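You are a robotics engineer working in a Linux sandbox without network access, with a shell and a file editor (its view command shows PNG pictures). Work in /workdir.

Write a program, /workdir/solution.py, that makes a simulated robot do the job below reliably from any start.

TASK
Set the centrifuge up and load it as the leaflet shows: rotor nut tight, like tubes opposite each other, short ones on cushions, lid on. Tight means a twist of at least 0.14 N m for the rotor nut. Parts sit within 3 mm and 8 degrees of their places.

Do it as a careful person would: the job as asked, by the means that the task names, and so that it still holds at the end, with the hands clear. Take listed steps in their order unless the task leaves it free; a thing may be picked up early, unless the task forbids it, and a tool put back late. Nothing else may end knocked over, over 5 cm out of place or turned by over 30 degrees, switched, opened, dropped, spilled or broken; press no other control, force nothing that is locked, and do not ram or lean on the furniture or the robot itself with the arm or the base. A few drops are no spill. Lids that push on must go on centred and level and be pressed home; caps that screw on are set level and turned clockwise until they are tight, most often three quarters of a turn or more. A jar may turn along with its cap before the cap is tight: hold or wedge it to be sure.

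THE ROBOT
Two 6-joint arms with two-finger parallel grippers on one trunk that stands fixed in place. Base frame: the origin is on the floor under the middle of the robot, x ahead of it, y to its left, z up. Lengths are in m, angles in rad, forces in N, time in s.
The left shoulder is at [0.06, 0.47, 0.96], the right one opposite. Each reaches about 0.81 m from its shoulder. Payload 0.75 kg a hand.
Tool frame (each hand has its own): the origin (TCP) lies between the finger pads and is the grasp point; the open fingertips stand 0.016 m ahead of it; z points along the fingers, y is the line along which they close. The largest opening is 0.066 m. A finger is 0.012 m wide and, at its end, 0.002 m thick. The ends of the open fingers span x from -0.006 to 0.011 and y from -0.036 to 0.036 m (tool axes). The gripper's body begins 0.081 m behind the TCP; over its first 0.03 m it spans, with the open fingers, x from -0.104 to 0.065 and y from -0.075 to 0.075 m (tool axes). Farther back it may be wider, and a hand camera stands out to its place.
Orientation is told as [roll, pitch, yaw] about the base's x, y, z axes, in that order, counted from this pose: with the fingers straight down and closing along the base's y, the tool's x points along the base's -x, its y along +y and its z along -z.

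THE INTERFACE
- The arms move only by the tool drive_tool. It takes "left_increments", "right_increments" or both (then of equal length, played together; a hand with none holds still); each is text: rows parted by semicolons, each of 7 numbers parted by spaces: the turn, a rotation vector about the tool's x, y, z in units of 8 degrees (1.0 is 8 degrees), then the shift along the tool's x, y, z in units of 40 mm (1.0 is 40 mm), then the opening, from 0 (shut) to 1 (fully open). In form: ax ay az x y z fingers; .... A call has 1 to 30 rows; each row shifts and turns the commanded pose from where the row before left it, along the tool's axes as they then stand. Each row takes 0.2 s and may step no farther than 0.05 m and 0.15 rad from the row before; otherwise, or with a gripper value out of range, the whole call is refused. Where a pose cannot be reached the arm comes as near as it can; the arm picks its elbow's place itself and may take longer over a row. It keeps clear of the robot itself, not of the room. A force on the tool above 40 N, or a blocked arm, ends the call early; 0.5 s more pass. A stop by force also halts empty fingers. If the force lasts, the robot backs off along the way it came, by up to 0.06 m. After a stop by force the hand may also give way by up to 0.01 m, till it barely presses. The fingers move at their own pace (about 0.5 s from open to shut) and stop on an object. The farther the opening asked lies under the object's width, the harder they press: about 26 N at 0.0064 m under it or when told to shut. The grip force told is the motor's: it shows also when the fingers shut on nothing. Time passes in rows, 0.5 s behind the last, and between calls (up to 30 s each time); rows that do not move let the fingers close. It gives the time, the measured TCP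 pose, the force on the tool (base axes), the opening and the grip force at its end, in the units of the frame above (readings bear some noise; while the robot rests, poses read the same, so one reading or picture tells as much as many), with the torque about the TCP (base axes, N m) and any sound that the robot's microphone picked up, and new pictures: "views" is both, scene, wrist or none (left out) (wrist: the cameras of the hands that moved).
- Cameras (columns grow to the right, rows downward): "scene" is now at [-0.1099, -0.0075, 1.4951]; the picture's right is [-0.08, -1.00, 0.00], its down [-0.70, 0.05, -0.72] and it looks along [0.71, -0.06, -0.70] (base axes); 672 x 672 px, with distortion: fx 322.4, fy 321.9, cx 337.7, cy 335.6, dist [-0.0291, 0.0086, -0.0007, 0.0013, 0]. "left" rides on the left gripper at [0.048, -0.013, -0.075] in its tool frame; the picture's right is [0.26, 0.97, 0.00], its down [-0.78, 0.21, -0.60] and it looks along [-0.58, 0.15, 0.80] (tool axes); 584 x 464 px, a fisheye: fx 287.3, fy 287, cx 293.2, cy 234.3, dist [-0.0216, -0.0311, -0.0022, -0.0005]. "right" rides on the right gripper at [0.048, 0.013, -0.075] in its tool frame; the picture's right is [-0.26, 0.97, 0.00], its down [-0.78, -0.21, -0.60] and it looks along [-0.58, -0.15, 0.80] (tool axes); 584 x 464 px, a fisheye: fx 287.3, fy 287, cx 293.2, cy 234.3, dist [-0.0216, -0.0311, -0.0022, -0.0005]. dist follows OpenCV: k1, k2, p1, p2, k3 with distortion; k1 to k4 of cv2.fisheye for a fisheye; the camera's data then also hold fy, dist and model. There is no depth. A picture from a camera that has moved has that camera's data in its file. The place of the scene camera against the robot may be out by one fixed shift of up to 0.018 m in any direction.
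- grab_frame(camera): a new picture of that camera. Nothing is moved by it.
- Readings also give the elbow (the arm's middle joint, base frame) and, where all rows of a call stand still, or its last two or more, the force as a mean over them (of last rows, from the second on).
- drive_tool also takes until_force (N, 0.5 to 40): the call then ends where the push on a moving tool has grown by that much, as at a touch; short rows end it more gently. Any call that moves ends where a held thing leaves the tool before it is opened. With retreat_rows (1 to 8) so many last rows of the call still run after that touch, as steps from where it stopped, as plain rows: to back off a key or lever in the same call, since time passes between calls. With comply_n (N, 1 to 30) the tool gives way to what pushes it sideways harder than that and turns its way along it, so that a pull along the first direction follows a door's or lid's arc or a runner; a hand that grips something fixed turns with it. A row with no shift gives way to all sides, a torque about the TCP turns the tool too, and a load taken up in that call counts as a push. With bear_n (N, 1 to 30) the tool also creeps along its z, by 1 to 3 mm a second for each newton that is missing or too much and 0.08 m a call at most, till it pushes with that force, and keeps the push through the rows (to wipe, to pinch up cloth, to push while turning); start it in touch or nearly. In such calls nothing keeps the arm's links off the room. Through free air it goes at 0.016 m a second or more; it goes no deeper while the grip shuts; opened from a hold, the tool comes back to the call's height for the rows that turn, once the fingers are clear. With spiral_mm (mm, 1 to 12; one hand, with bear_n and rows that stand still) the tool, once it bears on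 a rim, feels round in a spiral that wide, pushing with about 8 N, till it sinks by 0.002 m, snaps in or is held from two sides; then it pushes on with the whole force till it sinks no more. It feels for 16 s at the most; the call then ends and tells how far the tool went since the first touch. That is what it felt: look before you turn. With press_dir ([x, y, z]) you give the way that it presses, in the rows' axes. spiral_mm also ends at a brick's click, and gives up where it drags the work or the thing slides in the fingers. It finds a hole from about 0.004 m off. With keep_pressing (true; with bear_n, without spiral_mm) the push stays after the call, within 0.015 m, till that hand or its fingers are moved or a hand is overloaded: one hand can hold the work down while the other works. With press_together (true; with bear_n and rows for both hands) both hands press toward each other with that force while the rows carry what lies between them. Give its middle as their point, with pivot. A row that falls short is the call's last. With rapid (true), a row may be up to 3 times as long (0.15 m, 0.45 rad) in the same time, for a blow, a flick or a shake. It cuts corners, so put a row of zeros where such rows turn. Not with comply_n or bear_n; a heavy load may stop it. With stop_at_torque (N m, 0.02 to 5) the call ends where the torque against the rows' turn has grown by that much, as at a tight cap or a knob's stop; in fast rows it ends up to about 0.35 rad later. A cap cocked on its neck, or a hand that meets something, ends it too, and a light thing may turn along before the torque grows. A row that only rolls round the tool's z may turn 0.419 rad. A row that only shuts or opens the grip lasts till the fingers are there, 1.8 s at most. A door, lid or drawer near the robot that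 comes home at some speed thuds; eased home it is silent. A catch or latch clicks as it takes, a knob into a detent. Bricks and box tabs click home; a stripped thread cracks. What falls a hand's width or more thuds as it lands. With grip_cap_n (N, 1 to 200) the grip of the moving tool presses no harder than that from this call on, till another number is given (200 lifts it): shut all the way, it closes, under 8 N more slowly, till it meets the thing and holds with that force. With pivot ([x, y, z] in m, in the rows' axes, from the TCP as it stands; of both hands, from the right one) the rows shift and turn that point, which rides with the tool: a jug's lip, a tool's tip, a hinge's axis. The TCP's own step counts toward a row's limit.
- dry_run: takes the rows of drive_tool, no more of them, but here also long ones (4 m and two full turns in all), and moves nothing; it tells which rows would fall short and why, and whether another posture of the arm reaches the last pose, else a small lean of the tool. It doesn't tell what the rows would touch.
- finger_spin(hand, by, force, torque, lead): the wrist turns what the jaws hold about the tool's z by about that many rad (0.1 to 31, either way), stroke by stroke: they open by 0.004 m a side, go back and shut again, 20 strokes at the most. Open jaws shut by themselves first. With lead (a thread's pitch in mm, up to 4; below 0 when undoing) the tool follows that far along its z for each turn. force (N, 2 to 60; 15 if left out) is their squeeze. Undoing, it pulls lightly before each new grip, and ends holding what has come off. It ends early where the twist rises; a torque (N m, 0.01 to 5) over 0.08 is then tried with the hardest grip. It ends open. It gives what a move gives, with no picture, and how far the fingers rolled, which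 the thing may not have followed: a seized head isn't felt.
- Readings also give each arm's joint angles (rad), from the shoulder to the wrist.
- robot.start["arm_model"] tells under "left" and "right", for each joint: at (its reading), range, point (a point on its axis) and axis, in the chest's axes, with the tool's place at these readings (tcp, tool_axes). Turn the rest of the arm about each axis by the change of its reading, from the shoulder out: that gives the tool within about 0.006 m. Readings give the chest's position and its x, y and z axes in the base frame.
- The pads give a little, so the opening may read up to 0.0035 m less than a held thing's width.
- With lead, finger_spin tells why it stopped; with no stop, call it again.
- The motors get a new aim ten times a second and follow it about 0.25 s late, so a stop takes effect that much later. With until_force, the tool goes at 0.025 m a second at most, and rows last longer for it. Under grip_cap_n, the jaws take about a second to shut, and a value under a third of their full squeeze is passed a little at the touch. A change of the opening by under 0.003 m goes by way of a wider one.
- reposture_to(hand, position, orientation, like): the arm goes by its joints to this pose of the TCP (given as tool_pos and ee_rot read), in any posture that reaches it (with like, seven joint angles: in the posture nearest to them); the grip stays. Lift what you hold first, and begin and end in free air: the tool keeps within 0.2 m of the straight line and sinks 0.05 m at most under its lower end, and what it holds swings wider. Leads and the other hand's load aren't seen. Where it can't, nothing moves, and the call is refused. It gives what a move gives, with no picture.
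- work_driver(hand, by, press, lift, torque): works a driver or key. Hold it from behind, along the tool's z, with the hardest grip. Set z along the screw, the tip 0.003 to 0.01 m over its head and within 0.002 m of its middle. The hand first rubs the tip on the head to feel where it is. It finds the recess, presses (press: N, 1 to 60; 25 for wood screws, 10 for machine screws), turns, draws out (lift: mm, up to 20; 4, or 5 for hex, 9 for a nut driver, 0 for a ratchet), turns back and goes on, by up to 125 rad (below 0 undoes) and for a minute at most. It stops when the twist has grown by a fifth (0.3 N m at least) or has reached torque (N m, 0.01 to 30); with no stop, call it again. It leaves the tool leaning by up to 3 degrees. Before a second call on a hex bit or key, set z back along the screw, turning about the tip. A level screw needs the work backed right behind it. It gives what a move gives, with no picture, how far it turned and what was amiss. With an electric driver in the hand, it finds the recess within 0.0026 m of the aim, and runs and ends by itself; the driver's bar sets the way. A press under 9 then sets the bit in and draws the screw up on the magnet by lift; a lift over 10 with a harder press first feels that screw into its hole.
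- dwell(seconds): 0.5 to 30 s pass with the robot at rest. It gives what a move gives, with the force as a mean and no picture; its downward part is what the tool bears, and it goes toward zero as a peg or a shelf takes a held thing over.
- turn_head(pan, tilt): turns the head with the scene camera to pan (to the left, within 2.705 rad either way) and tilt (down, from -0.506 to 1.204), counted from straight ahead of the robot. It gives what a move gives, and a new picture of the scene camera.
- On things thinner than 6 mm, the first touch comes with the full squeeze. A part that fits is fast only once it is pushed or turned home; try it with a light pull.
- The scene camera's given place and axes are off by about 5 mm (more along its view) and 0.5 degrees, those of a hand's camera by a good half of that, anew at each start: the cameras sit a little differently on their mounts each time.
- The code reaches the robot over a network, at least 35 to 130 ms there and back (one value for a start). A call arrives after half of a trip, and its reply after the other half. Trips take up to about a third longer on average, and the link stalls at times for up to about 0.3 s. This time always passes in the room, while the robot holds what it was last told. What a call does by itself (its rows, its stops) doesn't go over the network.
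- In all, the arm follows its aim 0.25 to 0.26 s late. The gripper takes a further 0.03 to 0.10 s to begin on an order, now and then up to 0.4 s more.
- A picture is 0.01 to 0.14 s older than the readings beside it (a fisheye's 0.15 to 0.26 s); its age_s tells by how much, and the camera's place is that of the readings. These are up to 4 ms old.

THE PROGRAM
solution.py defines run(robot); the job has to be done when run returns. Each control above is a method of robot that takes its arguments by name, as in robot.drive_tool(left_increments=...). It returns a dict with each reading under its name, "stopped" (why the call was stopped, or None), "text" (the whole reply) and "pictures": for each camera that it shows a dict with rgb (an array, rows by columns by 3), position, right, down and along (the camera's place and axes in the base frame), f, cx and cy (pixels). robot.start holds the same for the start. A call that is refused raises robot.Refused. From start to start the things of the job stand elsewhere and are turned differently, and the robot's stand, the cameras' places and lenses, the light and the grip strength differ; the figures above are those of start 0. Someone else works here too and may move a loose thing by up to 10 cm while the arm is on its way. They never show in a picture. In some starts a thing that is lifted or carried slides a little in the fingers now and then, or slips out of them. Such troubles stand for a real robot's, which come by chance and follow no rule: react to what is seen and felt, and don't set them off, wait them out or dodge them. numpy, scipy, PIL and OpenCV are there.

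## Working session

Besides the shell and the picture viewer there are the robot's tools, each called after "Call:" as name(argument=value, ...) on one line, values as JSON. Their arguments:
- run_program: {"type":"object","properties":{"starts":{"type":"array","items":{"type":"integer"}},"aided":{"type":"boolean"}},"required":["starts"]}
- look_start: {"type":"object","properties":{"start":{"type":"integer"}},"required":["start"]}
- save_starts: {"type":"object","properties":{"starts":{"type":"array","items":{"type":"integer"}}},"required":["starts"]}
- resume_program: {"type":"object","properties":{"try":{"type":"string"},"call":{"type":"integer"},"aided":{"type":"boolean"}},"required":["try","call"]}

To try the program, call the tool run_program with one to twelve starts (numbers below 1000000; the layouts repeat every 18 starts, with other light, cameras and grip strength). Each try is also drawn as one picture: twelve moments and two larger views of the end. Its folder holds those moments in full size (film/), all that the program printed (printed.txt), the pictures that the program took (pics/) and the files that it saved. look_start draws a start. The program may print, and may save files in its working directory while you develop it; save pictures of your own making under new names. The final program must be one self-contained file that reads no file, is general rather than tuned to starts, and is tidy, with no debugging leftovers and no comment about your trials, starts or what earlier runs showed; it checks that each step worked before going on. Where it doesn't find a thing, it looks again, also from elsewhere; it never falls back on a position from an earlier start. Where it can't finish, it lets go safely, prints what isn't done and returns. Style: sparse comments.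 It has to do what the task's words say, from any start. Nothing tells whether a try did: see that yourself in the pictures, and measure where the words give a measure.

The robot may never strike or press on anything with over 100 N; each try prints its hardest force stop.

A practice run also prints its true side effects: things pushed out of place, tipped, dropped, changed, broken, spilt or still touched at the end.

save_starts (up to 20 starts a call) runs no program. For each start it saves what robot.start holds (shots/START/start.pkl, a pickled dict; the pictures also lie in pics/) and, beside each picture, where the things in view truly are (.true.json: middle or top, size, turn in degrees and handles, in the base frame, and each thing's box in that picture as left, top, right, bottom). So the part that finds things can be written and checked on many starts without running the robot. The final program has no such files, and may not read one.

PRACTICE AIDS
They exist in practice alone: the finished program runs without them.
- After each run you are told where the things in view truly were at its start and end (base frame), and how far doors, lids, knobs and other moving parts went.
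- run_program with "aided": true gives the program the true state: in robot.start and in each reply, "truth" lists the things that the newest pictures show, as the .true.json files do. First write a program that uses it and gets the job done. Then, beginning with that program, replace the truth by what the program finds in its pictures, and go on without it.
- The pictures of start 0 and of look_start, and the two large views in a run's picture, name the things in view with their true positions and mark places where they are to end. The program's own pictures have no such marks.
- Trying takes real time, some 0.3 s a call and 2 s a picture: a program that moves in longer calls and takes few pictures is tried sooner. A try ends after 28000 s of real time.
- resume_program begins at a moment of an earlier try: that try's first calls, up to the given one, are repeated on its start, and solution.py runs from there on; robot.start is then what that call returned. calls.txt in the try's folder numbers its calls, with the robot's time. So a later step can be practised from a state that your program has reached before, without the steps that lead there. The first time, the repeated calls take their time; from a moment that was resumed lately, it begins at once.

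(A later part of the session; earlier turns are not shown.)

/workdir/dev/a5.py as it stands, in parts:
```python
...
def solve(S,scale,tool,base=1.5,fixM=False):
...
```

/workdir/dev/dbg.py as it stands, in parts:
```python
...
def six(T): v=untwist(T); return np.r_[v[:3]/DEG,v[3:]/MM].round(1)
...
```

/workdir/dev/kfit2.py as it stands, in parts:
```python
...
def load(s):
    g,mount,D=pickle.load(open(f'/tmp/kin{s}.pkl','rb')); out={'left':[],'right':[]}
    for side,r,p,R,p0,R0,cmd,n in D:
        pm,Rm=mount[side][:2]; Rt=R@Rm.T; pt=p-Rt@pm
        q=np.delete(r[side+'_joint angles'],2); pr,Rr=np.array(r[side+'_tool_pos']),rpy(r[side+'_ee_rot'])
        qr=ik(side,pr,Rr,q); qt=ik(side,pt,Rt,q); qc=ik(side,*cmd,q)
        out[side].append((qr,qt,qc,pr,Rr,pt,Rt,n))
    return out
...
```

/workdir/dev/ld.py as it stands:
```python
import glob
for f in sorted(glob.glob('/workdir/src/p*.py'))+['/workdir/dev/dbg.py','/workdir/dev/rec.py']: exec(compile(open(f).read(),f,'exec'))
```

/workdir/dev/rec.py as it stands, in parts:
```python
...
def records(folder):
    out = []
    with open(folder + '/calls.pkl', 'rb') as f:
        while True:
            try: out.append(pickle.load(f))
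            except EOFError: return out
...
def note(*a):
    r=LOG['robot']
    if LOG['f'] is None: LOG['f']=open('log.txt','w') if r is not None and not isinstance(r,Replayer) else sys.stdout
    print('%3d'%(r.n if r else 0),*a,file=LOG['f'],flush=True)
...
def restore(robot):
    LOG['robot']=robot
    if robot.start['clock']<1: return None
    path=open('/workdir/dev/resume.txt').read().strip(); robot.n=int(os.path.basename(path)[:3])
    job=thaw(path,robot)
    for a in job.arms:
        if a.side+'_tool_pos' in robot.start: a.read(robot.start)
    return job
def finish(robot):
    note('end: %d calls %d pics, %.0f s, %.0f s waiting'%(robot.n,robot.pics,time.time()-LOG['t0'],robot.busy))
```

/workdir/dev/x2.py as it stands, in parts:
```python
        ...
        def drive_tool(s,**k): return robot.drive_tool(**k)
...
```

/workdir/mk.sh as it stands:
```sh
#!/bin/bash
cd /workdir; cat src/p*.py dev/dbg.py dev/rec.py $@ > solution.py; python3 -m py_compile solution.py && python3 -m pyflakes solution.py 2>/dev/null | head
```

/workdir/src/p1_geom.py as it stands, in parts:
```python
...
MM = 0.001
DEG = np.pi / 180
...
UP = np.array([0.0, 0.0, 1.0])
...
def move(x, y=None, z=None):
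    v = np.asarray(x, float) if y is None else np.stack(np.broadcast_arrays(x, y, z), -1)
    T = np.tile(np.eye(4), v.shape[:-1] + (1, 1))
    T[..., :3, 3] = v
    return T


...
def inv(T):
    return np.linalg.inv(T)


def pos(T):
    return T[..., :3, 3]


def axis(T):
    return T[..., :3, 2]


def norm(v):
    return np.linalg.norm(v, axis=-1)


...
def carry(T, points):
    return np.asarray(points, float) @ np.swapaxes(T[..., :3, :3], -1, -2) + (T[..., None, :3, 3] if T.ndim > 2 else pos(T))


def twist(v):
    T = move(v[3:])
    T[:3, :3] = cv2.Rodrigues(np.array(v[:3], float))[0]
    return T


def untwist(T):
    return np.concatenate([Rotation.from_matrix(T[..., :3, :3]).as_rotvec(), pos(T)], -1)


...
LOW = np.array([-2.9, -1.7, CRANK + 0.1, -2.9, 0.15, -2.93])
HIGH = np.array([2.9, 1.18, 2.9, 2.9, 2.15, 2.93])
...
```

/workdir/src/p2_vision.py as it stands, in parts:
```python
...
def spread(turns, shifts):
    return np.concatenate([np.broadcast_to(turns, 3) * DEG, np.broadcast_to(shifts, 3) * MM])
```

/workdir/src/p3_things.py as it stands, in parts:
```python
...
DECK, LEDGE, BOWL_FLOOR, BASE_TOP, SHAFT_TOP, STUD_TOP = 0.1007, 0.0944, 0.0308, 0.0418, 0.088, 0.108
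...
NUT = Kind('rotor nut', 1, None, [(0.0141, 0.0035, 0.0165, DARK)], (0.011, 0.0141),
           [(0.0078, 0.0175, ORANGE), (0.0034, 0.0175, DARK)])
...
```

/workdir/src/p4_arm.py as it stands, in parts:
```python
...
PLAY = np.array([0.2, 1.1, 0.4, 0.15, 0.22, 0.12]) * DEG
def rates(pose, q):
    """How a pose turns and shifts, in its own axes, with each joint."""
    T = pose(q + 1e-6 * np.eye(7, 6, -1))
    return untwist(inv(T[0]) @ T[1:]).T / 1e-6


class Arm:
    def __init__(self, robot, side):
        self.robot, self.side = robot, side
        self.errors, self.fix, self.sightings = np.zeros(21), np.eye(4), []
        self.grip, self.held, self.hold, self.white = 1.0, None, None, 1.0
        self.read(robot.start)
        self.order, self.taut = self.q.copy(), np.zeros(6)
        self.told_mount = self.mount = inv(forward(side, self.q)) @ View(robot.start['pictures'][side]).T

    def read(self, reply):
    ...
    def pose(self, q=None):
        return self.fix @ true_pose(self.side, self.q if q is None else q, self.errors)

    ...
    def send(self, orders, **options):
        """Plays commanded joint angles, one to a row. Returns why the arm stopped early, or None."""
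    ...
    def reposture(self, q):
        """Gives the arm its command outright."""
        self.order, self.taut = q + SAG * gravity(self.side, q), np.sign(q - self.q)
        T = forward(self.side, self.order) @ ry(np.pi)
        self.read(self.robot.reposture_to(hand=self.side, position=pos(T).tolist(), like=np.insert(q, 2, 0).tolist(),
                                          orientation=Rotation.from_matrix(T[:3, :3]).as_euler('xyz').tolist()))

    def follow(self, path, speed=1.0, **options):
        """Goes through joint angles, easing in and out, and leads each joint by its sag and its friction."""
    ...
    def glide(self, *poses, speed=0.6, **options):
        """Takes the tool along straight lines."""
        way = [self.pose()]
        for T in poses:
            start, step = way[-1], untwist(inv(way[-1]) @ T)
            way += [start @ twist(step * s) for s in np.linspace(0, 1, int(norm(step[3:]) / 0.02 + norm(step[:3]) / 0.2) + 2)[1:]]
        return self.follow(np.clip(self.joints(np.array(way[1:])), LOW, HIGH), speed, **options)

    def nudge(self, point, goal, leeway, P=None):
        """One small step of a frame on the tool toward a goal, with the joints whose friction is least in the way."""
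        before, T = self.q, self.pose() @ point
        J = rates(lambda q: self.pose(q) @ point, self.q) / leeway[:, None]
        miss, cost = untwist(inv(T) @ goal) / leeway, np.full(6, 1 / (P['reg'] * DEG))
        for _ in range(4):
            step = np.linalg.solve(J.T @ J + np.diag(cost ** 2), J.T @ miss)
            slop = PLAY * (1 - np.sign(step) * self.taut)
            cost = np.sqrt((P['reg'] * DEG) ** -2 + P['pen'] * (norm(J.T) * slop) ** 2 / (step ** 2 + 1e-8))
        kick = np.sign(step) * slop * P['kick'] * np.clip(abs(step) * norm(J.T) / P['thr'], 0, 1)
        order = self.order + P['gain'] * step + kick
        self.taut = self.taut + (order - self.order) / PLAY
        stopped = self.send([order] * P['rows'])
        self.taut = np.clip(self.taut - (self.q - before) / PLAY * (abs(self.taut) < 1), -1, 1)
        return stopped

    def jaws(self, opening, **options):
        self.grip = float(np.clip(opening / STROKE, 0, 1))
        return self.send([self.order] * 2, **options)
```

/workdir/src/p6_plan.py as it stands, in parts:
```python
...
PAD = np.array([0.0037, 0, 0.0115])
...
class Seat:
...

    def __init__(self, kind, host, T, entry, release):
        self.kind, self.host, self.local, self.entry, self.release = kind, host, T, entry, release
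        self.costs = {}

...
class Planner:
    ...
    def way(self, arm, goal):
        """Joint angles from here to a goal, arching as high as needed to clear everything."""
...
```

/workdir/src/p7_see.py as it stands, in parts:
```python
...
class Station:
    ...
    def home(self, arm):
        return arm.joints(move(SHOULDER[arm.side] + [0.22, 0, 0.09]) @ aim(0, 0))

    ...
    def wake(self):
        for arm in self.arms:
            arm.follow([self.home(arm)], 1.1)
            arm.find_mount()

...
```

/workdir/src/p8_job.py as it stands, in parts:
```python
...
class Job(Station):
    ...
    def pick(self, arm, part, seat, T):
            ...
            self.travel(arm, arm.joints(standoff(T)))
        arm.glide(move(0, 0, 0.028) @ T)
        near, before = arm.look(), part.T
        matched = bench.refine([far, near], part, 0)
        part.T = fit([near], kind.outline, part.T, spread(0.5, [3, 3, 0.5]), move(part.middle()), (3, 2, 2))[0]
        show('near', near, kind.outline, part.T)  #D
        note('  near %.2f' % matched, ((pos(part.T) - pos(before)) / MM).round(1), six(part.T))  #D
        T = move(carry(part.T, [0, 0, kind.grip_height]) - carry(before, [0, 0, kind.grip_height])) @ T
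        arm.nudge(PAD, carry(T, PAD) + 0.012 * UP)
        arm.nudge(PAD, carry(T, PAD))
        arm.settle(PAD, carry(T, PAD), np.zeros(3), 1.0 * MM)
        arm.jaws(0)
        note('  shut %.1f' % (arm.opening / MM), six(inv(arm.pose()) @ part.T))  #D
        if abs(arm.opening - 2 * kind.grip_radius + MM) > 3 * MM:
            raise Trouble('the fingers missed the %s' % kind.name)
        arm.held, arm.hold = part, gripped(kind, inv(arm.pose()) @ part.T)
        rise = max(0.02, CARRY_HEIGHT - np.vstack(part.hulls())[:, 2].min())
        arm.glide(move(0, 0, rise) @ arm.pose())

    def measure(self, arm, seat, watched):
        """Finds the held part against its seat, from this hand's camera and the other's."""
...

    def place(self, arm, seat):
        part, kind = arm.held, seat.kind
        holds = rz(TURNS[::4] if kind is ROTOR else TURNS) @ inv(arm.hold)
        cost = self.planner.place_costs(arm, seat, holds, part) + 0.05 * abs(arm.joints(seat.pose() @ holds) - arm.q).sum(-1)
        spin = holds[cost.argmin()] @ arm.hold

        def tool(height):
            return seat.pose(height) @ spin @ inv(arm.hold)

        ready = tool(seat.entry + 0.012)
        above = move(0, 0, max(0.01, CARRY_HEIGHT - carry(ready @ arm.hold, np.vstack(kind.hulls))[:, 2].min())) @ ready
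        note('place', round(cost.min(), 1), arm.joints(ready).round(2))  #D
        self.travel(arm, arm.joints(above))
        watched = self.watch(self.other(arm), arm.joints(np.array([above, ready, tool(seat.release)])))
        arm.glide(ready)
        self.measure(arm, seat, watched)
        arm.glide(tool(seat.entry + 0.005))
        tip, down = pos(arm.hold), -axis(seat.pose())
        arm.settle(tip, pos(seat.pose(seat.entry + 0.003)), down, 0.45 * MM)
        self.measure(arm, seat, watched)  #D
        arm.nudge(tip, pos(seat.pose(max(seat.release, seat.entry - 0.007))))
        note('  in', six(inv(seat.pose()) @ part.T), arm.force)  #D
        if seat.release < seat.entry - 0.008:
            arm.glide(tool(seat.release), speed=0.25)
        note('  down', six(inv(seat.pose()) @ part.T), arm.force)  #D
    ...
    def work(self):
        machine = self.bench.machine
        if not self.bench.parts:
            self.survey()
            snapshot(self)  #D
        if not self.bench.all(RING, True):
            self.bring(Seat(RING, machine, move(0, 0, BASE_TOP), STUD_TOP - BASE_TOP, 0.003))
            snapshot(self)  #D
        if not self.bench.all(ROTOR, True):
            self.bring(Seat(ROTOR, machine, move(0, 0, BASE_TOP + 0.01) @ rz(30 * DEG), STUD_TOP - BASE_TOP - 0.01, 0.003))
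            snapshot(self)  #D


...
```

```bash
cd /workdir; cat > dev/j9.py <<'E'
exec(open('/workdir/dev/ld.py').read())
f=sorted(glob.glob('/workdir/runs/0*'))[-1]
out=pickle.load(open(f+'/out.pkl','rb')); R=records(f)
Q=np.array([np.delete(r[2]['left_joint angles'],2) for r in R])/DEG
for n,(ig,ip,r) in enumerate(out):
    if (ig,ip) in ((1,1),(1,2),(3,1),(3,2)):
        q=Q[3+18*n:3+18*n+16]; lag=r[:,15:21]; print(ig,ip,q[0].round(0))
        for k in range(1,16): print('  e',r[k,3:6].round(1),'do',(q[k]+lag[k]-q[k-1]-lag[k-1])[:5].round(2),'dq',(q[k]-q[k-1])[:5].round(1),'lag',lag[k,:5].round(2))
E
python3 dev/j9.py
```

```text
1 1 [ 38.  34.  72.  25.  57. -87.]
  e [  1.7  -2.8 -35.3] do [ 0.04  0.37 -0.35  0.35 -0.21] dq [ 0.   0.5  0.   0.6 -0.1] lag [ 0.11 -0.32 -0.35  0.62 -0.32]
  e [  1.5  -2.3 -34.3] do [ 0.09  0.07 -0.27  0.02 -0.07] dq [ 0.1  0.1  0.   0.  -0.2] lag [ 0.09 -0.36 -0.62  0.64 -0.22]
  e [ -0.5  -0.2 -35.3] do [-0.07  0.03 -0.31 -0.02  0.01] dq [ 0.   0.1 -0.5  0.   0.1] lag [ 0.02 -0.45 -0.42  0.62 -0.27]
  e [ -0.6  -0.1 -35.4] do [ 0.   -0.06 -0.05 -0.01  0.01] dq [ 0.1  0.  -0.1  0.   0. ] lag [-0.04 -0.51 -0.35  0.61 -0.26]
  e [ -0.8   0.  -35.4] do [-0.06 -0.07  0.1  -0.02  0.1 ] dq [0.  0.  0.  0.  0.1] lag [-0.09 -0.59 -0.25  0.59 -0.28]
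  e [ -0.8   0.3 -35.4] do [-0.05  0.01  0.04 -0.02 -0.03] dq [ 0.   0.1 -0.1  0.   0. ] lag [-0.14 -0.69 -0.09  0.57 -0.31]
  e [ -0.2  -0.3 -33.9] do [ 0.08  0.3  -0.08  0.03 -0.4 ] dq [ 0.   0.1  0.   0.  -0.1] lag [-0.06 -0.45 -0.17  0.6  -0.59]
  e [  1.1  -0.8 -29.9] do [ 0.06  0.46 -0.07  0.03 -0.39] dq [ 0.   0.5  0.   0.  -0.3] lag [ 0.   -0.51 -0.23  0.63 -0.69]
  e [ -0.7   0.4 -26.5] do [ 0.27  0.4  -0.14  0.07 -0.38] dq [ 0.4  0.3  0.   0.  -0.8] lag [-0.13 -0.39 -0.38  0.7  -0.26]
  e [  0.8  -1.1 -22.1] do [ 0.09  0.46 -0.25  0.05 -0.17] dq [ 0.   0.5 -0.1  0.3 -0.1] lag [-0.03 -0.45 -0.57  0.47 -0.32]
  e [  0.9  -0.8 -18.5] do [ 0.16  0.48 -0.25 -0.07 -0.31] dq [ 0.1  0.4  0.   0.  -0.5] lag [ 0.01 -0.37 -0.81  0.4  -0.17]
  e [  0.6  -0.4 -14.9] do [ 0.26  0.55 -0.41  0.03 -0.28] dq [ 0.2  0.6 -0.5  0.  -0.1] lag [ 0.04 -0.45 -0.71  0.43 -0.34]
  e [ -0.    0.1 -11.3] do [ 0.05  0.37 -0.23  0.02 -0.34] dq [ 0.1  0.5 -0.4  0.  -0.2] lag [ 0.03 -0.53 -0.54  0.45 -0.45]
  e [ 0.2  0.1 -8.5] do [ 0.16  0.46 -0.12  0.02 -0.37] dq [ 0.1  0.4 -0.1  0.  -0.3] lag [ 0.08 -0.47 -0.54  0.47 -0.53]
  e [-0.4  0.2 -4.8] do [ 0.18  0.39 -0.12 -0.01 -0.28] dq [ 0.2  0.4 -0.1  0.  -0.4] lag [ 0.02 -0.48 -0.54  0.46 -0.4 ]
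1 2 [ 38.  35.  70.  25.  57. -87.]
  e [  0.6   0.9 -37.4] do [ 0.09  0.2   0.21  0.02 -0.24] dq [ 0.   0.1  0.2  0.  -0.3] lag [ 0.16 -0.34  0.09  0.33 -0.12]
  e [  0.6  -0.5 -34.9] do [ 0.14  0.02  0.05  0.07 -0.08] dq [ 0.2  0.1  0.3  0.1 -0.3] lag [ 0.13 -0.38 -0.14  0.28  0.15]
  e [  0.2  -0.9 -34.4] do [ 0.03  0.02  0.04  0.19 -0.09] dq [ 0.1  0.   0.1  0.  -0.1] lag [ 0.04 -0.36 -0.22  0.47  0.11]
  e [  0.4  -1.3 -33.7] do [-0.01  0.03  0.    0.03 -0.23] dq [0.  0.1 0.  0.  0. ] lag [ 0.03 -0.44 -0.22  0.5  -0.11]
  e [ -0.3  -1.3 -33.5] do [-0.01 -0.02  0.01  0.1  -0.27] dq [0.  0.  0.  0.2 0. ] lag [ 0.02 -0.47 -0.21  0.37 -0.39]
  e [ -0.    1.3 -33.2] do [ 0.01 -0.04 -0.01  0.02 -0.3 ] dq [ 0.   0.   0.   0.  -0.7] lag [ 0.03 -0.51 -0.21  0.38  0.05]
  e [  0.1  -0.3 -29.8] do [ 0.05  0.54 -0.03  0.5  -0.11] dq [ 0.1  0.4  0.   0.2 -0.1] lag [-0.03 -0.37 -0.24  0.71  0.01]
  e [ -0.2  -1.1 -25.3] do [-0.01  0.47 -0.04  0.66 -0.5 ] dq [ 0.   0.5  0.   0.8 -0.3] lag [-0.04 -0.42 -0.29  0.57 -0.15]
  e [  0.6  -0.7 -21.2] do [-0.02  0.34  0.06  0.52 -0.61] dq [ 0.   0.4  0.   0.3 -0.5] lag [-0.06 -0.48 -0.22  0.8  -0.3 ]
  e [ -0.6  -0.1 -18.1] do [ 0.06  0.47 -0.04  0.69 -0.63] dq [ 0.   0.4  0.   0.9 -0.6] lag [ 0.   -0.41 -0.26  0.57 -0.3 ]
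  e [ -0.2  -0.3 -14.6] do [ 0.14  0.4   0.01  0.01 -0.5 ] dq [ 0.1  0.4  0.   0.1 -0.4] lag [ 0.08 -0.42 -0.25  0.47 -0.4 ]
  e [ 0.9 -0.5 -9.5] do [ 0.28  0.42  0.03 -0.05 -0.65] dq [ 0.2  0.6  0.   0.  -0.6] lag [ 0.14 -0.57 -0.22  0.42 -0.48]
  e [-0.6  0.  -5.3] do [ 0.22  0.31 -0.02  0.01 -0.79] dq [ 0.3  0.3  0.   0.1 -0.9] lag [ 0.08 -0.55 -0.24  0.37 -0.35]
  e [-1.3  1.  -3.3] do [ 0.3   0.42  0.04 -0.58 -0.62] dq [ 0.2  0.2  0.  -0.2 -0.6] lag [ 0.15 -0.35 -0.2  -0.03 -0.39]
  e [-0.5  1.6 -1.4] do [ 0.24  0.23 -0.06 -0.81 -0.32] dq [ 0.3  0.1  0.  -1.  -0.7] lag [ 0.1  -0.24 -0.26  0.13  0.03]
3 1 [26. 31. 77. -2. 44.  5.]
  e [  5.9  -0.1 -33.6] do [ 0.02  0.59 -0.65  0.02  0.01] dq [ 0.   0.8 -0.1  0.1  0. ] lag [-0.12 -0.39 -0.68  0.17 -0.14]
  e [  2.1   0.  -34.7] do [-0.04  0.05 -0.65 -0.05  0.06] dq [-0.1  0.1 -0.6  0.   0. ] lag [-0.1  -0.46 -0.7   0.13 -0.09]
  e [  0.2   0.1 -35.7] do [ 0.02  0.02 -0.2  -0.03  0.15] dq [ 0.   0.1 -0.5  0.   0.4] lag [-0.09 -0.55 -0.43  0.1  -0.34]
  e [  0.    0.2 -35.9] do [ 0.   -0.02  0.03 -0.08 -0.02] dq [ 0.   0.   0.  -0.1  0. ] lag [-0.08 -0.57 -0.4   0.13 -0.36]
  e [ -0.3   0.2 -35.8] do [ 0.01 -0.06 -0.01  0.03 -0.05] dq [ 0.   0.  -0.1  0.   0. ] lag [-0.07 -0.63 -0.3   0.16 -0.42]
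  e [ -0.3   0.3 -35.8] do [ 0.02 -0.01  0.12  0.02  0.02] dq [0.  0.1 0.  0.  0.1] lag [-0.05 -0.69 -0.18  0.18 -0.51]
  e [  0.8   0.3 -33.2] do [ 0.01  0.4  -0.26  0.02 -0.33] dq [ 0.   0.3 -0.2  0.   0. ] lag [-0.04 -0.58 -0.22  0.2  -0.84]
  e [ -0.4  -0.2 -29.7] do [ 0.    0.46 -0.21  0.04 -0.4 ] dq [ 0.   0.4 -0.1  0.1 -0.8] lag [-0.04 -0.52 -0.38  0.13 -0.44]
  e [ -0.5  -0.3 -27. ] do [-0.01  0.62 -0.34  0.   -0.17] dq [ 0.   0.4  0.   0.1 -0.6] lag [-0.05 -0.3  -0.72  0.07  0.02]
  e [  1.1  -0.3 -22.6] do [-0.01  0.61 -0.45 -0.07  0.05] dq [ 0.   0.7 -0.5  0.   0.3] lag [-0.06 -0.43 -0.65 -0.   -0.22]
  e [ -0.1  -0.2 -19.6] do [ 0.01  0.54 -0.48 -0.07 -0.25] dq [ 0.   0.6 -0.7  0.   0. ] lag [-0.06 -0.47 -0.44 -0.07 -0.48]
  e [  1.3  -0.1 -15.9] do [ 0.    0.49 -0.24 -0.07 -0.27] dq [ 0.   0.5 -0.2  0.   0. ] lag [-0.05 -0.5  -0.45 -0.14 -0.75]
  e [  0.3  -0.3 -12.1] do [-0.08  0.56 -0.35  0.   -0.37] dq [-0.1  0.6 -0.3  0.2 -0.6] lag [-0.02 -0.51 -0.51 -0.37 -0.55]
  e [ 0.8  0.1 -8.9] do [ 0.    0.51 -0.32 -0.17 -0.14] dq [ 0.   0.4 -0.1 -0.2 -0.2] lag [-0.02 -0.4  -0.72 -0.31 -0.52]
  e [-0.2  1.5 -6.1] do [ 0.04  0.59 -0.48 -0.03 -0.22] dq [ 0.   0.5 -0.5 -0.5 -0.2] lag [ 0.02 -0.32 -0.73  0.12 -0.51]
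3 2 [26. 31. 76. -2. 44.  4.]
  e [  1.8   0.6 -36. ] do [ 0.02  0.42 -0.04  0.42 -0.9 ] dq [ 0.   0.3  0.4  0.4 -1.2] lag [ 0.   -0.33  0.05  0.08 -0.47]
  e [  2.    0.4 -34.6] do [-0.    0.02 -0.    0.14 -0.38] dq [ 0.   0.2  0.   0.1 -0.2] lag [ 0.   -0.49  0.05  0.17 -0.68]
  e [  1.4  -0.  -33.7] do [ 0.01 -0.01  0.04  0.13 -0.46] dq [ 0.   0.1  0.   0.2 -0.3] lag [ 0.01 -0.61  0.08  0.07 -0.86]
  e [ -0.5   0.1 -33.8] do [-0.03  0.03 -0.06 -0.05 -0.36] dq [ 0.   0.   0.  -0.2 -0.6] lag [-0.01 -0.58  0.02  0.25 -0.59]
  e [ -0.8  -0.3 -33.6] do [ 0.02 -0.02 -0.    0.05  0.24] dq [ 0.   0.   0.   0.2 -0.1] lag [ 0.   -0.6   0.02  0.07 -0.24]
  e [ -0.6  -0.7 -33.1] do [-0.03 -0.06 -0.   -0.    0.26] dq [0.  0.  0.  0.1 0. ] lag [-0.02 -0.65  0.02 -0.05  0.02]
  e [ -0.1  -0.4 -32.8] do [-0.03  0.38  0.07 -0.25 -0.07] dq [ 0.   0.1  0.1 -0.1  0. ] lag [-0.05 -0.39 -0.03 -0.18 -0.04]
  e [  2.3  -0.1 -29.7] do [ 0.06  0.16 -0.23 -0.19 -0.15] dq [0.  0.3 0.  0.1 0.1] lag [ 0.01 -0.52 -0.26 -0.49 -0.31]
  e [  2.3   0.1 -25.1] do [-0.02  0.89 -0.92 -0.14 -0.01] dq [ 0.   0.8 -0.6 -0.2  0. ] lag [-0.01 -0.43 -0.6  -0.4  -0.31]
  e [  0.5   0.2 -21.4] do [-0.09  0.9  -1.01 -0.05  0.01] dq [-0.1  0.8 -0.9  0.   0. ] lag [ 0.02 -0.34 -0.7  -0.45 -0.31]
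  e [  0.5   0.3 -17. ] do [ 0.02  0.7  -0.65  0.    0.04] dq [ 0.   0.7 -0.6  0.   0. ] lag [ 0.04 -0.33 -0.77 -0.45 -0.27]
  e [ -0.1   0.7 -12.5] do [ 0.    0.87 -0.7   0.05 -0.09] dq [ 0.   0.9 -0.7 -0.2 -0.1] lag [ 0.04 -0.37 -0.72 -0.23 -0.25]
  e [ 0.3  0.7 -8.1] do [-0.01  0.67 -0.59  0.2  -0.02] dq [ 0.   0.7 -0.6 -0.1  0. ] lag [ 0.02 -0.39 -0.74  0.09 -0.27]
  e [-1.  -0.2 -4.5] do [-0.01  0.67 -0.62  0.19  0.07] dq [ 0.   0.7 -0.8  0.3  0.1] lag [ 0.02 -0.41 -0.55 -0.01 -0.31]
  e [ 1.1 -0.2 -0.2] do [ 0.02  0.57 -0.39 -0.09 -0.  ] dq [ 0.   0.6 -0.2  0.1  0. ] lag [ 0.04 -0.41 -0.71 -0.21 -0.32]
```

```bash
cd /workdir; python3 - <<'E'
s=open('src/p4_arm.py').read()
a=s.index('    def nudge(self'); b=s.index('    def jaws(self')
s=s[:a]+'''    def nudge(self, point, goal, leeway):
        """One small step of a frame on the tool toward a goal, with the joints whose friction is least in the way."""
        before, T = self.q, self.pose() @ point
        J = rates(lambda q: self.pose(q) @ point, self.q) / leeway[:, None]
        miss, cost = untwist(inv(T) @ goal) / leeway, np.zeros(6)
        for _ in range(4):
            step = np.linalg.solve(J.T @ J + np.diag(cost + (3 * DEG) ** -2), J.T @ miss)
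            slop = PLAY * (1 - np.sign(step) * self.taut)
            cost = 0.1 * (norm(J.T) * slop) ** 2 / (step ** 2 + 1e-8)
        step = 0.85 * step + 0.5 * np.sign(step) * slop * np.clip(abs(step) * norm(J.T) / 0.6, 0, 1)
        self.taut = self.taut + step / PLAY
        stopped = self.send([np.clip(self.order + step, LOW - 0.05, HIGH + 0.05)])
        self.taut = np.clip(self.taut - (self.q - before) / PLAY * (abs(self.taut) < 1), -1, 1)
        return stopped

    def settle(self, point, goal, leeway, stride=0.008):
        """Nudges a frame on the tool until it is at a goal."""
        for attempt in range(9):
            miss = untwist(inv(goal) @ self.pose() @ point)
            note('   settle', six(twist(miss)), self.force)  #D
            if norm(miss / leeway) < 1.5 + 0.15 * attempt:
                break
            self.nudge(point, goal @ move(0, 0, miss[5] - np.clip(miss[5], -stride, stride)), leeway)

'''+s[b:]
open('src/p4_arm.py','w').write(s)

s=open('src/p8_job.py').read()
s=s.replace('''        arm.nudge(PAD, carry(T, PAD) + 0.012 * UP)
        arm.nudge(PAD, carry(T, PAD))
        arm.settle(PAD, carry(T, PAD), np.zeros(3), 1.0 * MM)
''','''        arm.settle(move(PAD), T @ move(PAD), spread(1.5, [0.7, 1, 1]), 0.012)
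''').replace("abs(arm.opening - 2 * kind.grip_radius + MM) > 3 * MM","abs(arm.opening - 2 * kind.grip_radius) > 4 * MM")
a=s.index("        arm.glide(tool(seat.entry + 0.005))"); b=s.index("        self.measure(arm, seat, watched)\n        if kind is NUT")
s=s[:a]+'''        if not self.lower(arm, seat, spin):
            self.measure(arm, seat, watched)
            down = arm.pose()[:3, :3].T @ -axis(seat.pose())
            r = self.robot.drive_tool(**{arm.side + '_increments': '0 0 0 0 0 0 0'}, bear_n=6, spiral_mm=3, press_dir=down.tolist())
            arm.read(r)
            note(r['text'], r['stopped'], six(inv(seat.pose()) @ part.T))
            arm.order = arm.q.copy()
'''+s[b:]
s=s.replace('''    def place(self''','''    def lower(self, arm, seat, spin):
        """Feeds the held part down its seat's axis. False if it meets something on the way."""
        owed, waits, leeway = 0.0, 0, spread([1, 1, 1.5], [0.4, 0.4, 2])
        for _ in range(70):
            x, y, height = pos(inv(seat.pose()) @ arm.held.T)
            note('   lower', six(inv(seat.pose() @ spin) @ arm.held.T), arm.force, round(owed / MM))  #D
            if height < seat.release + MM or owed > 0.012:
                break
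            above = [height - rim for rim in seat.rims if height > rim]
            step = min(6 * MM, height - seat.release, *(d - 2 * MM if d > 3.5 * MM else 5 * MM for d in above))
            if above and min(above) < 3.5 * MM and np.hypot(x, y) > (0.5 + 0.1 * waits) * MM:
                step, waits = 0, waits + 1
            arm.nudge(arm.hold, seat.pose() @ move(0.25 * x, 0.25 * y, height - step) @ spin, leeway)
            owed = max(0, owed + 0.85 * step - height + pos(inv(seat.pose()) @ arm.held.T)[2])
        return height < seat.release + 2 * MM

    def place(self''')
s=s.replace("STUD_TOP - BASE_TOP, 0.003))","(STUD_TOP - BASE_TOP, SHAFT_TOP - BASE_TOP), 0.002))").replace("STUD_TOP - BASE_TOP - 0.01, 0.003))","(STUD_TOP - BASE_TOP - 0.01, SHAFT_TOP - BASE_TOP - 0.01), 0.002))")
open('src/p8_job.py','w').write(s)

s=open('src/p6_plan.py').read()
s=s.replace('''    def __init__(self, kind, host, T, entry, release):
        self.kind, self.host, self.local, self.entry, self.release = kind, host, T, entry, release
        self.costs = {}''','''    def __init__(self, kind, host, T, rims, release):
        self.kind, self.host, self.local, self.rims, self.release = kind, host, T, rims, release
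        self.entry, self.costs = rims[0], {}''')
open('src/p6_plan.py','w').write(s)
s=open('src/p7_see.py').read()
s=s.replace("arm.follow([self.home(arm)], 1.1)\n","arm.reposture(self.home(arm))\n")
open('src/p7_see.py','w').write(s)
s=open('dev/rec.py').read()
s=s.replace("a.read(robot.start)\n","a.read(robot.start)\n        if not hasattr(a,'taut'): a.reposture(a.q)\n")
open('dev/rec.py','w').write(s)
E
./mk.sh; echo /workdir/runs/010_start7/snap/058.pkl > dev/resume.txt; sed -n 56,60p runs/010_start7/calls.txt | cut -c1-150
```

```text
56 151.2 s drive_tool
57 151.3 s grab_frame
58 153.9 s drive_tool
59 175.8 s drive_tool
60 175.8 s grab_frame
```

Call:
resume_program(try="010_start7", call=58, aided=true)

```text
start 7: the program ran to its end; ended at 271 s after 84 calls; force stops 0; side effects: none; picture: runs/015_start7/film.png
truly, at the start (base frame, m): centrifuge middle [0.418, 0.011, 0.794], turned -92.0 degrees; damper ring middle [0.258, 0.35, 0.745], turned 110.0 degrees; rotor middle [0.44, 0.335, 0.767], turned -90.0 degrees; tube sleeve middle [0.338, 0.477, 0.773], turned -174.0 degrees; yellow-capped tube middle [0.563, -0.205, 0.785], turned -90.0 degrees; tube sleeve middle [0.672, 0.315, 0.773], turned 0.0 degrees; purple-capped tube middle [0.563, -0.325, 0.785], turned -90.0 degrees; tube sleeve middle [0.616, 0.045, 0.773], turned -65.0 degrees; tube cushion middle [0.633, 0.296, 0.75], turned -47.0 degrees; short green-capped tube middle [0.657, -0.074, 0.771], turned -44.0 degrees; tube sleeve middle [0.604, 0.416, 0.773], turned 31.0 degrees; yellow-capped tube middle [0.563, -0.285, 0.785], turned -90.0 degrees; tube sleeve middle [0.417, 0.215, 0.777], turned -115.0 degrees; purple-capped tube middle [0.563, -0.245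, 0.785], turned -90.0 degrees; tube sleeve middle [0.563, 0.205, 0.777], turned -90.0 degrees; tube cushion middle [0.647, 0.378, 0.75], turned 141.0 degrees
truly, at the end (base frame, m): centrifuge middle [0.418, 0.011, 0.794], turned -92.0 degrees; rotor middle [0.443, 0.01, 0.815], turned 148.0 degrees; tube sleeve middle [0.338, 0.477, 0.773], turned -174.0 degrees; yellow-capped tube middle [0.563, -0.205, 0.785], turned -90.0 degrees; tube sleeve middle [0.672, 0.315, 0.773], turned 0.0 degrees; purple-capped tube middle [0.563, -0.325, 0.785], turned -90.0 degrees; tube sleeve middle [0.616, 0.045, 0.773], turned -65.0 degrees; tube cushion middle [0.633, 0.296, 0.75], turned -47.0 degrees; short green-capped tube middle [0.657, -0.074, 0.771], turned -44.0 degrees; yellow-capped tube middle [0.563, -0.285, 0.785], turned -90.0 degrees; tube sleeve middle [0.417, 0.215, 0.777], turned -115.0 degrees; purple-capped tube middle [0.563, -0.245, 0.785], turned -90.0 degrees; tube sleeve middle [0.563, 0.205, 0.777], turned -90.0 degrees; short green-capped tube middle [0.667, -0.285, 0.771], turned -65.0 degrees; centrifuge lid middle [0.415, -0.265, 0.774], turned -90.0 degrees; rotor nut middle [0.619, 0.223, 0.749], turned -108.0 degrees
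```

```bash
cd /workdir; cat $(ls -d runs/0* | tail -1)/log.txt | grep -v '^\(left\|right\|chest\|head\)' | cut -c1-400
```

```text
 60 options [(np.float64(1.0), 'l'), (np.float64(inf), 'r')]
 62 pick damper ring left 0.9 far 1.00 [ -1.4  -1.6   0.2 254.6 350.7 742.1] grip [ 22.8 173.5   1.    3.2   0.   17.5] [ 0.5  -0.17  2.34  0.04  1.03  0.19]
 64   near 0.94 [ 0.2  0.7 -1.1] [  0.2  -1.4   1.8 254.9 351.4 740.9]
 64    settle [ -0.1   0.4   0.2   3.6  -1.3 -27.7] [1.  0.4 1.7]
 65    settle [ -0.3   0.7   0.3   3.3   0.5 -16.6] [-0.8 -0.3  2.3]
 66    settle [-0.2  0.1 -0.4 -0.1  0.5 -7. ] [ 0.2 -0.2  1.5]
 67    settle [-0.3  0.1 -0.4 -0.   0.6 -1.3] [0.  0.1 1.6]
 68   shut 34.7 [ 24.8 173.6  -1.    3.1   0.2  18.1]
 69 place 0.9 [0.86 0.95 0.67 0.03 1.45 2.61]
 73   anchor left 0.95 221 [-0.  -0.2  0.2  0.7 -0.7  0.1]
 74   anchor right 0.97 233 [ 0.2 -0.1 -0.1  1.1  0.3 -0.2]
 74   held 0.82 [-0.3  2.2 -0.   0.   0.3 -0.2] to seat [ -1.2   2.1 120.   -1.6   0.5  74.9]
 74    lower [ 1.   1.7 -0.   1.3  1.1 74.9] [ 7.4 -8.1  0.2] 0
 75    lower [ 0.8  2.1  0.1 -0.3  0.  70.6] [ 7.6 -8.8 -0.5] 1
 76    lower [ 0.   2.1  0.  -0.8 -0.6 70.1] [ 6.4 -7.8  0.1] 2
 77    lower [-0.3  1.9 -0.  -0.2  0.  68.8] [ 2.2 -3.  -1.2] 3
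 78    lower [-0.2  1.6 -0.   1.2  0.3 64.3] [ 7.3 -8.2  0.1] 2
 79    lower [-0.5  2.  -0.   0.3  0.2 59.6] [ 6.9 -8.3 -0.4] 3
 80    lower [-0.6  2.3 -0.  -0.9  0.1 58.8] [ 6.6 -6.9  0.6] 7
 81    lower [-0.7  2.1  0.5  0.8 -0.  51.1] [ 7.1 -7.4  0.9] 4
 82    lower [-0.8  2.2  0.3  0.9 -0.1 48.8] [ 7.7 -8.1  0.8] 5
 83    lower [-0.8  2.2 -0.   0.9  0.  47.7] [ 7.5 -8.4  0.5] 3
 84    lower [-0.8  2.2 -0.   0.9  0.1 47.9] [-0.3  1.1 -1.3] 4
 85    lower [-0.8  2.3 -0.   0.7  0.3 48.5] [-2.5  2.8 -1.4] 4
 86    lower [-0.9  2.3 -0.   0.5  0.2 48.9] [ 1.9 -2.7 -0.6] 9
 87    lower [-1.   2.9 -0.  -1.4 -0.3 46.5] [ 6.2 -6.8 -0.6] 11
 88    lower [-0.9  2.8  0.4 -0.5 -0.  44.1] [ 7.4 -8.3  0.3] 8
 89    lower [-0.9  2.9  0.5 -0.6 -0.  44.1] [ 8.  -8.4  0.5] 13
 90   anchor left 0.96 168 [-0.1  0.   0.  -0.4  0.  -0.2]
 91   anchor right 0.97 208 [-0.  -0.   0.  -0.1 -0.4 -0.1]
 91   held 0.78 [1.2 0.1 0.  0.  0.  0. ] to seat [ -4.7  -0.2 120.5  -0.3  -0.   44. ]
 92 clock: 197.5
the left tool went since the first touch: [0.0002, 0.0002, -0.006]
stopped in row 1 (left hand): it sank and bears again, or is held from two sides; the commanded pose is now the measured one stopped in row 1 (left hand): it sank and bears again, or is held from two sides; the commanded pose is now the measured one [ -6.    0.2 120.3   1.4  -1.1  28.1]
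 93   anchor left 0.94 137 [-0.1 -0.1  0.1 -0.  -0.2  0. ]
 94   anchor right 0.98 177 [-0.  -0.   0.   0.   0.1 -0.2]
 94   held 0.74 [ 0.9 -1.1  0.  -0.2  0.1  0.5] to seat [ -5.9  -1.6 120.5   0.6  -0.3  27.9]
 98   anchor left 0.96 304 [ 0.4  0.3 -0.4 -0.1  1.5  0.5]
 98   anchor right 0.96 246 [ 0.1  0.  -0.  -0.   0.3  0.1]
 98   after 0.70 [  6.5  -1.8 119.9  -0.7   1.1   1.2]
 98 snapshot 158
 98 options [(np.float64(0.5), 'l'), (np.float64(inf), 'r')]
100 pick rotor left 0.3 far 0.89 [ -0.2  -0.3 -29.7 436.8 336.  744.7] grip [ 137.6 -105.6  -12.     9.6   -0.    45. ] [ 0.46  0.24  1.76 -0.18  1.14  1.83]
102   near 0.87 [0.3 0.  0. ] [ -0.1   0.  -29.6 437.1 336.1 744.7]
102    settle [  1.    0.7  -0.4  -2.8  -1.8 -34.8] [-0.1  0.1  1.7]
103    settle [  0.7   1.1  -0.4  -0.7  -1.4 -24.7] [ 0.6 -0.2  1.6]
104    settle [ -0.7   0.8   0.3   0.3   2.5 -13. ] [-1.4  0.2  1.4]
105    settle [-0.3  0.5  0.4  0.6  0.3 -3.5] [-1.2  1.   0.8]
106    settle [ 0.  -0.3  0.3 -1.8 -1.1  0. ] [0.8 0.5 2.3]
107    settle [ 0.1  0.   0.3 -0.3 -1.1  0.2] [ 2.  -0.6  1.7]
108   shut 35.5 [ 137.3 -105.8  -11.8   10.1    0.3   44.5]
109 place 0.3 [ 0.88  0.86  0.75 -0.01  1.35  0.03]
114   anchor left 0.33 6 [-0.   0.   0.1  0.3 -0.2  0.2]
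115   anchor right 0.98 169 [ 0.3 -0.1 -0.2  0.9  1.2 -0.2]
115   held 0.23 [-0.6 -1.3  1.8  2.8  0.  -0.9] to seat [ -2.1   3.  178.3   0.6   1.   77.6]
115    lower [ 1.9  1.4 -1.6 -0.6 -1.  77.6] [ 1.8 -2.  -0.9] 0
116    lower [ 2.1  0.9 -0.7 -0.7 -0.3 73. ] [ 0.4 -0.7 -2.1] 1
117    lower [ 1.8  0.   0.1 -0.1 -1.1 67.5] [-3.7  3.7 -3.2] 0
118    lower [ 1.2 -0.1  0.1  0.2 -1.9 61. ] [-4.6  5.2 -3.3] 0
119    lower [ 1.  -0.1  0.1 -0.  -1.8 57.1] [-7.4  8.7 -4.9] 0
120    lower [ 1.2 -0.1  0.2 -0.4 -0.  56.5] [-5.8  6.9 -3.4] 0
121    lower [ 1.2 -0.2  0.2 -0.3  1.1 53.9] [-3.   3.7 -1.8] 2
122    lower [ 0.8 -0.2 -0.2 -0.6  1.5 49. ] [-3.5  4.  -2.1] 2
123    lower [ 0.4 -0.4 -0.2  0.   0.7 44.6] [-1.1  1.9 -2.8] 3
124    lower [ 0.1 -0.5 -0.2  0.1  0.4 40.4] [-2.   3.  -2.8] 3
125    lower [ 0.  -0.4 -0.2 -0.1  0.4 38.8] [-1.   1.8 -1.3] 4
126    lower [-0.1 -0.5 -0.2 -0.4  0.1 38.3] [-8.2  9.7  0.5] 7
127    lower [ 0.  -0.5 -0.2 -0.8  0.8 37.3] [-7.6  7.7  3.2] 11
128    lower [-0.2 -0.5 -0.2 -0.8  0.3 36.6] [-0.3  1.1  7.8] 10
129    lower [ 0.1 -0.5 -0.2 -0.9  1.7 36.3] [-0.4  1.9 10. ] 10
130    lower [ 0.1 -0.5 -0.2 -1.1  1.9 36.2] [ 5.  -3.2 12.7] 10
131    lower [ 0.2 -0.5 -0.2 -0.9  1.9 36.3] [ 4.9 -4.6  6.5] 10
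132    lower [ 0.2 -0.5 -0.2 -1.   1.8 36.2] [ 6.9 -7.5 11.4] 10
133    lower [ 0.2 -0.7 -0.1 -0.9  1.8 36.2] [0.5 1.1 6.3] 15
134   anchor left 0.27 4 [ 0.   0.   0.  -0.   0.  -0.4]
135   anchor right 0.95 124 [-0.1 -0.   0.1  0.1 -0.5 -0.1]
135   held 0.27 [ 1.5  3.3  2.  -0.7  0.3  0.9] to seat [  4.2  -3.8 177.5   0.2  -0.8  36. ]
136 clock: 265.9
the left tool went since the first touch: [-0.0004, 0.0012, -0.0013]
137   anchor left 0.2 3 [-0.  -0.  -0.  -0.2  0.2 -0. ]
138   anchor right 0.98 121 [ 0.   0.  -0.1 -0.1  0.1 -0.1]
138   held 0.26 [ 0.3 -3.6  2.1 -0.7  0.1 -1.3] to seat [  4.2  -1.  174.4   0.7  -1.   35.9]
142   anchor left 0.58 235 [ 0.6  0.1  0.1 -0.9  1.8  1.3]
142   anchor right 0.65 218 [-0.   0.   0.1 -0.2 -0.1 -0.1]
142   after 0.84 [  0.1  -0.1 179.9  -0.3   0.    0.4]
142 snapshot 231
142 end: 142 calls 20 pics, 231 s, 130 s waiting
```

```bash
cd /workdir; cat dev/sh.py; ls runs/015_start7/show; python3 dev/sh.py 015_start7 74 142 held after near
```

```text
import sys,glob,cv2,numpy as np
run=glob.glob('/workdir/runs/'+sys.argv[1]+'*')[0]; a,b=int(sys.argv[2]),int(sys.argv[3]); tags=sys.argv[4].split(',') if len(sys.argv)>4 else None
fs=[f for f in sorted(glob.glob(run+'/show/*.jpg')) if a<=int(f.split('/')[-1][:3])<=b and (not tags or f[:-4].split('_')[-1] in tags)]
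ims=[cv2.resize(cv2.imread(f),(380,380)) for f in fs[:20]]; c=min(5,len(ims))
while len(ims)%c: ims.append(ims[0]*0)
cv2.imwrite('/workdir/v/a.png',np.vstack([np.hstack(ims[i:i+c]) for i in range(0,len(ims),c)])); print(len(fs))
062_001_far.jpg
064_002_near.jpg
073_003_anchor.jpg
074_004_anchor.jpg
074_005_held.jpg
074_006_held.jpg
090_007_anchor.jpg
091_008_anchor.jpg
091_009_held.jpg
091_010_held.jpg
093_011_anchor.jpg
094_012_anchor.jpg
094_013_held.jpg
094_014_held.jpg
098_015_anchor.jpg
098_016_anchor.jpg
098_017_after.jpg
098_018_after.jpg
100_019_far.jpg
102_020_near.jpg
114_021_anchor.jpg
115_022_anchor.jpg
115_023_held.jpg
115_024_held.jpg
134_025_anchor.jpg
135_026_anchor.jpg
135_027_held.jpg
135_028_held.jpg
137_029_anchor.jpg
138_030_anchor.jpg
138_031_held.jpg
138_032_held.jpg
142_033_anchor.jpg
142_034_anchor.jpg
142_035_after.jpg
142_036_after.jpg
12
```

View /workdir/v/a.png

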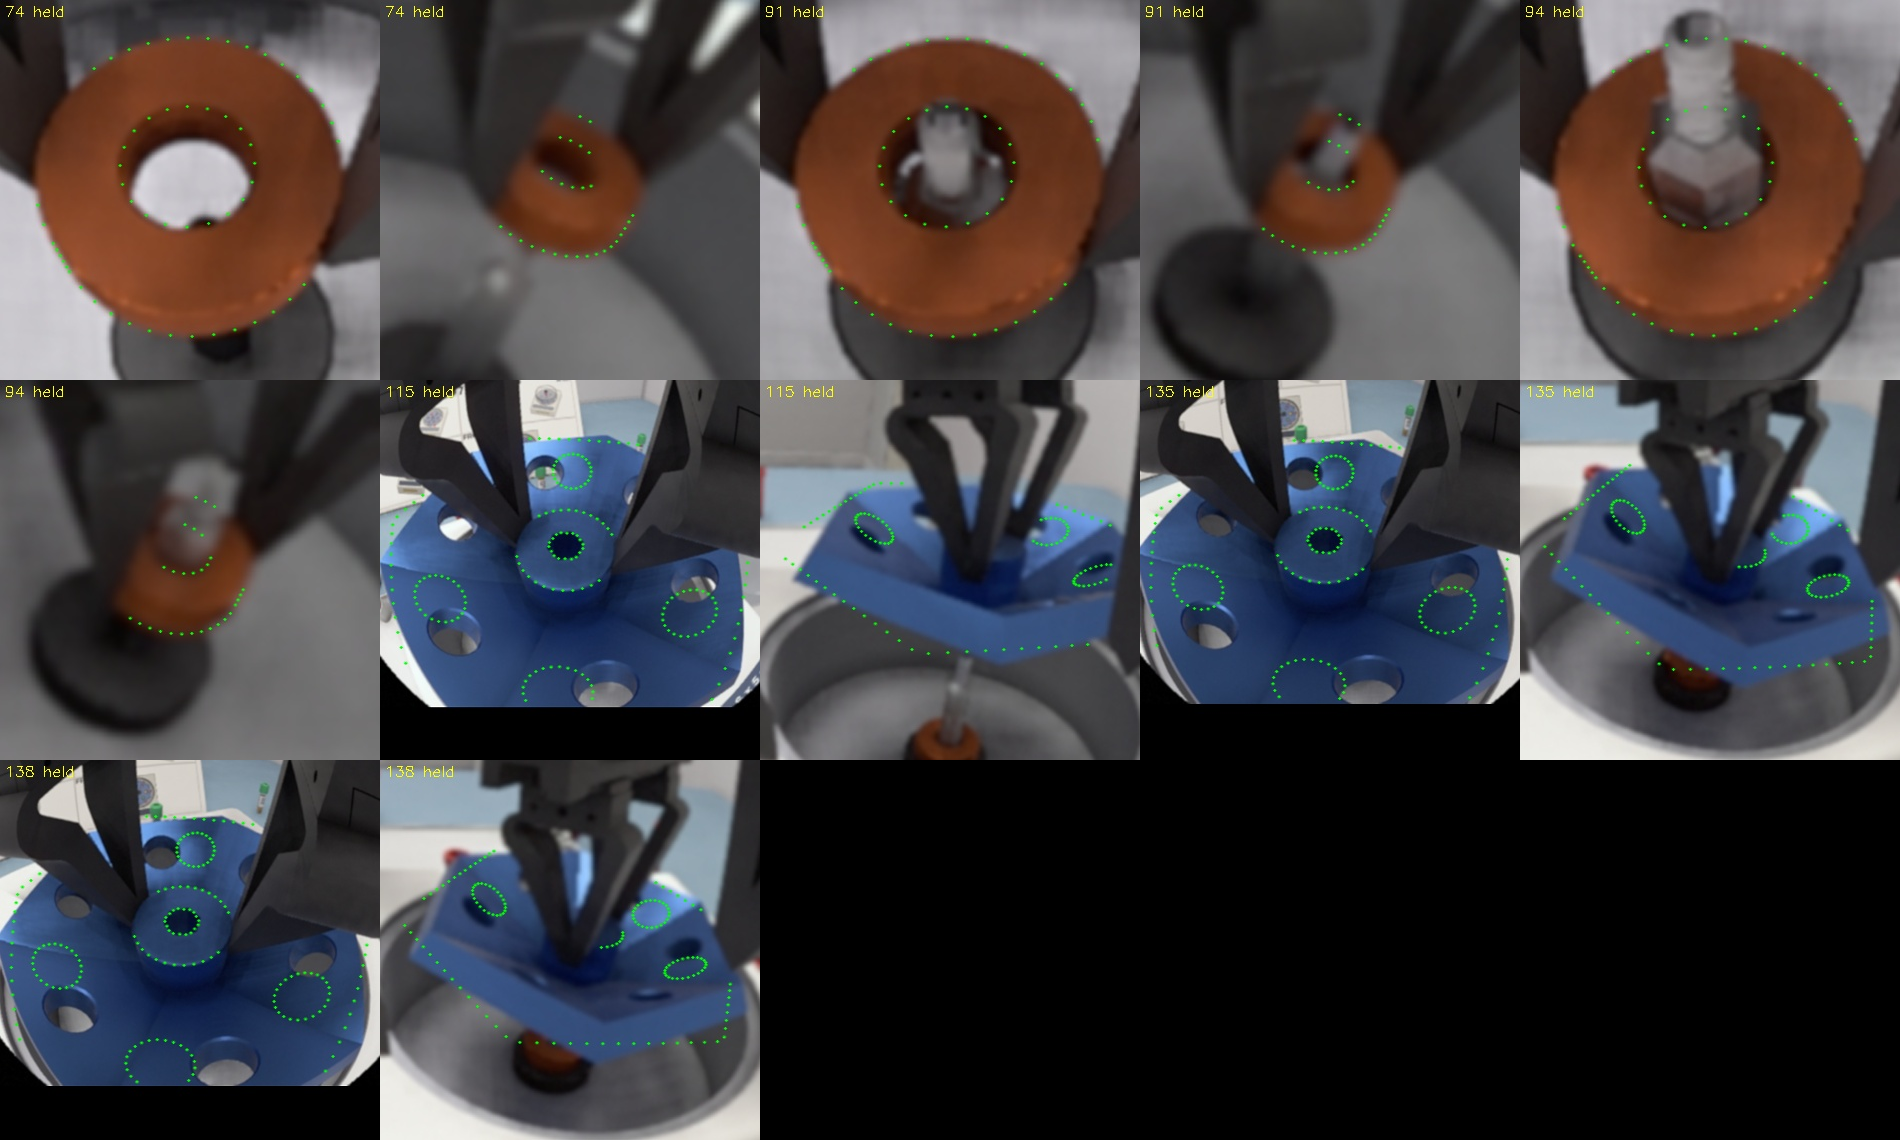

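```bash
cd /workdir; cat > dev/t2.py <<'E'
exec(open('/workdir/dev/ld.py').read())
for v in ([65.7,-160.2,-6],[137.3,-105.8,-11.8]):
    T=inv(twist([*np.radians(v),0,0,0])); print(np.degrees(np.arctan2(T[1,1],T[0,1]))%60)
E
python3 dev/t2.py; grep -h "shut\|pick" runs/010_start2/log.txt | cut -c1-200; python3 dev/sh.py 015_start7 100 102 near,far; ls runs/015_start7/pics | head -30
```

```text
14.673062496824286
14.747278945021861
 59 pick damper ring left 0.3 far 0.93 [ -2.5   0.4   1.6 618.3 267.8 739.9] grip [ -21.6 -163.7    2.8    6.1    0.1   20.5] [ 0.36  0.67  1.14 -0.    1.09  0.05]
 64   shut 34.1 [ -20.8 -165.     5.     5.6    0.6   20. ]
 88 pick rotor left 0.2 far 0.92 [  0.3   0.5 -29.3 412.9 386.6 742.8] grip [   0.  -175.    -0.     6.7    0.    45.4] [ 0.24  0.09  1.99 -0.01  0.98 -0.33]
 94   shut 40.2 [   0.9 -178.1    1.5    5.7    1.1   45.3]
2
082_left.json
082_left.png
084_left.json
084_left.png
095_left.json
095_left.png
096_right.json
096_right.png
113_left.json
113_left.png
114_right.json
114_right.png
117_left.json
117_left.png
118_right.json
118_right.png
121_left.json
121_left.png
122_right.json
122_right.png
124_left.json
124_left.png
127_left.json
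127_left.png
140_left.json
140_left.png
141_right.json
141_right.png
162_left.json
162_left.png
```

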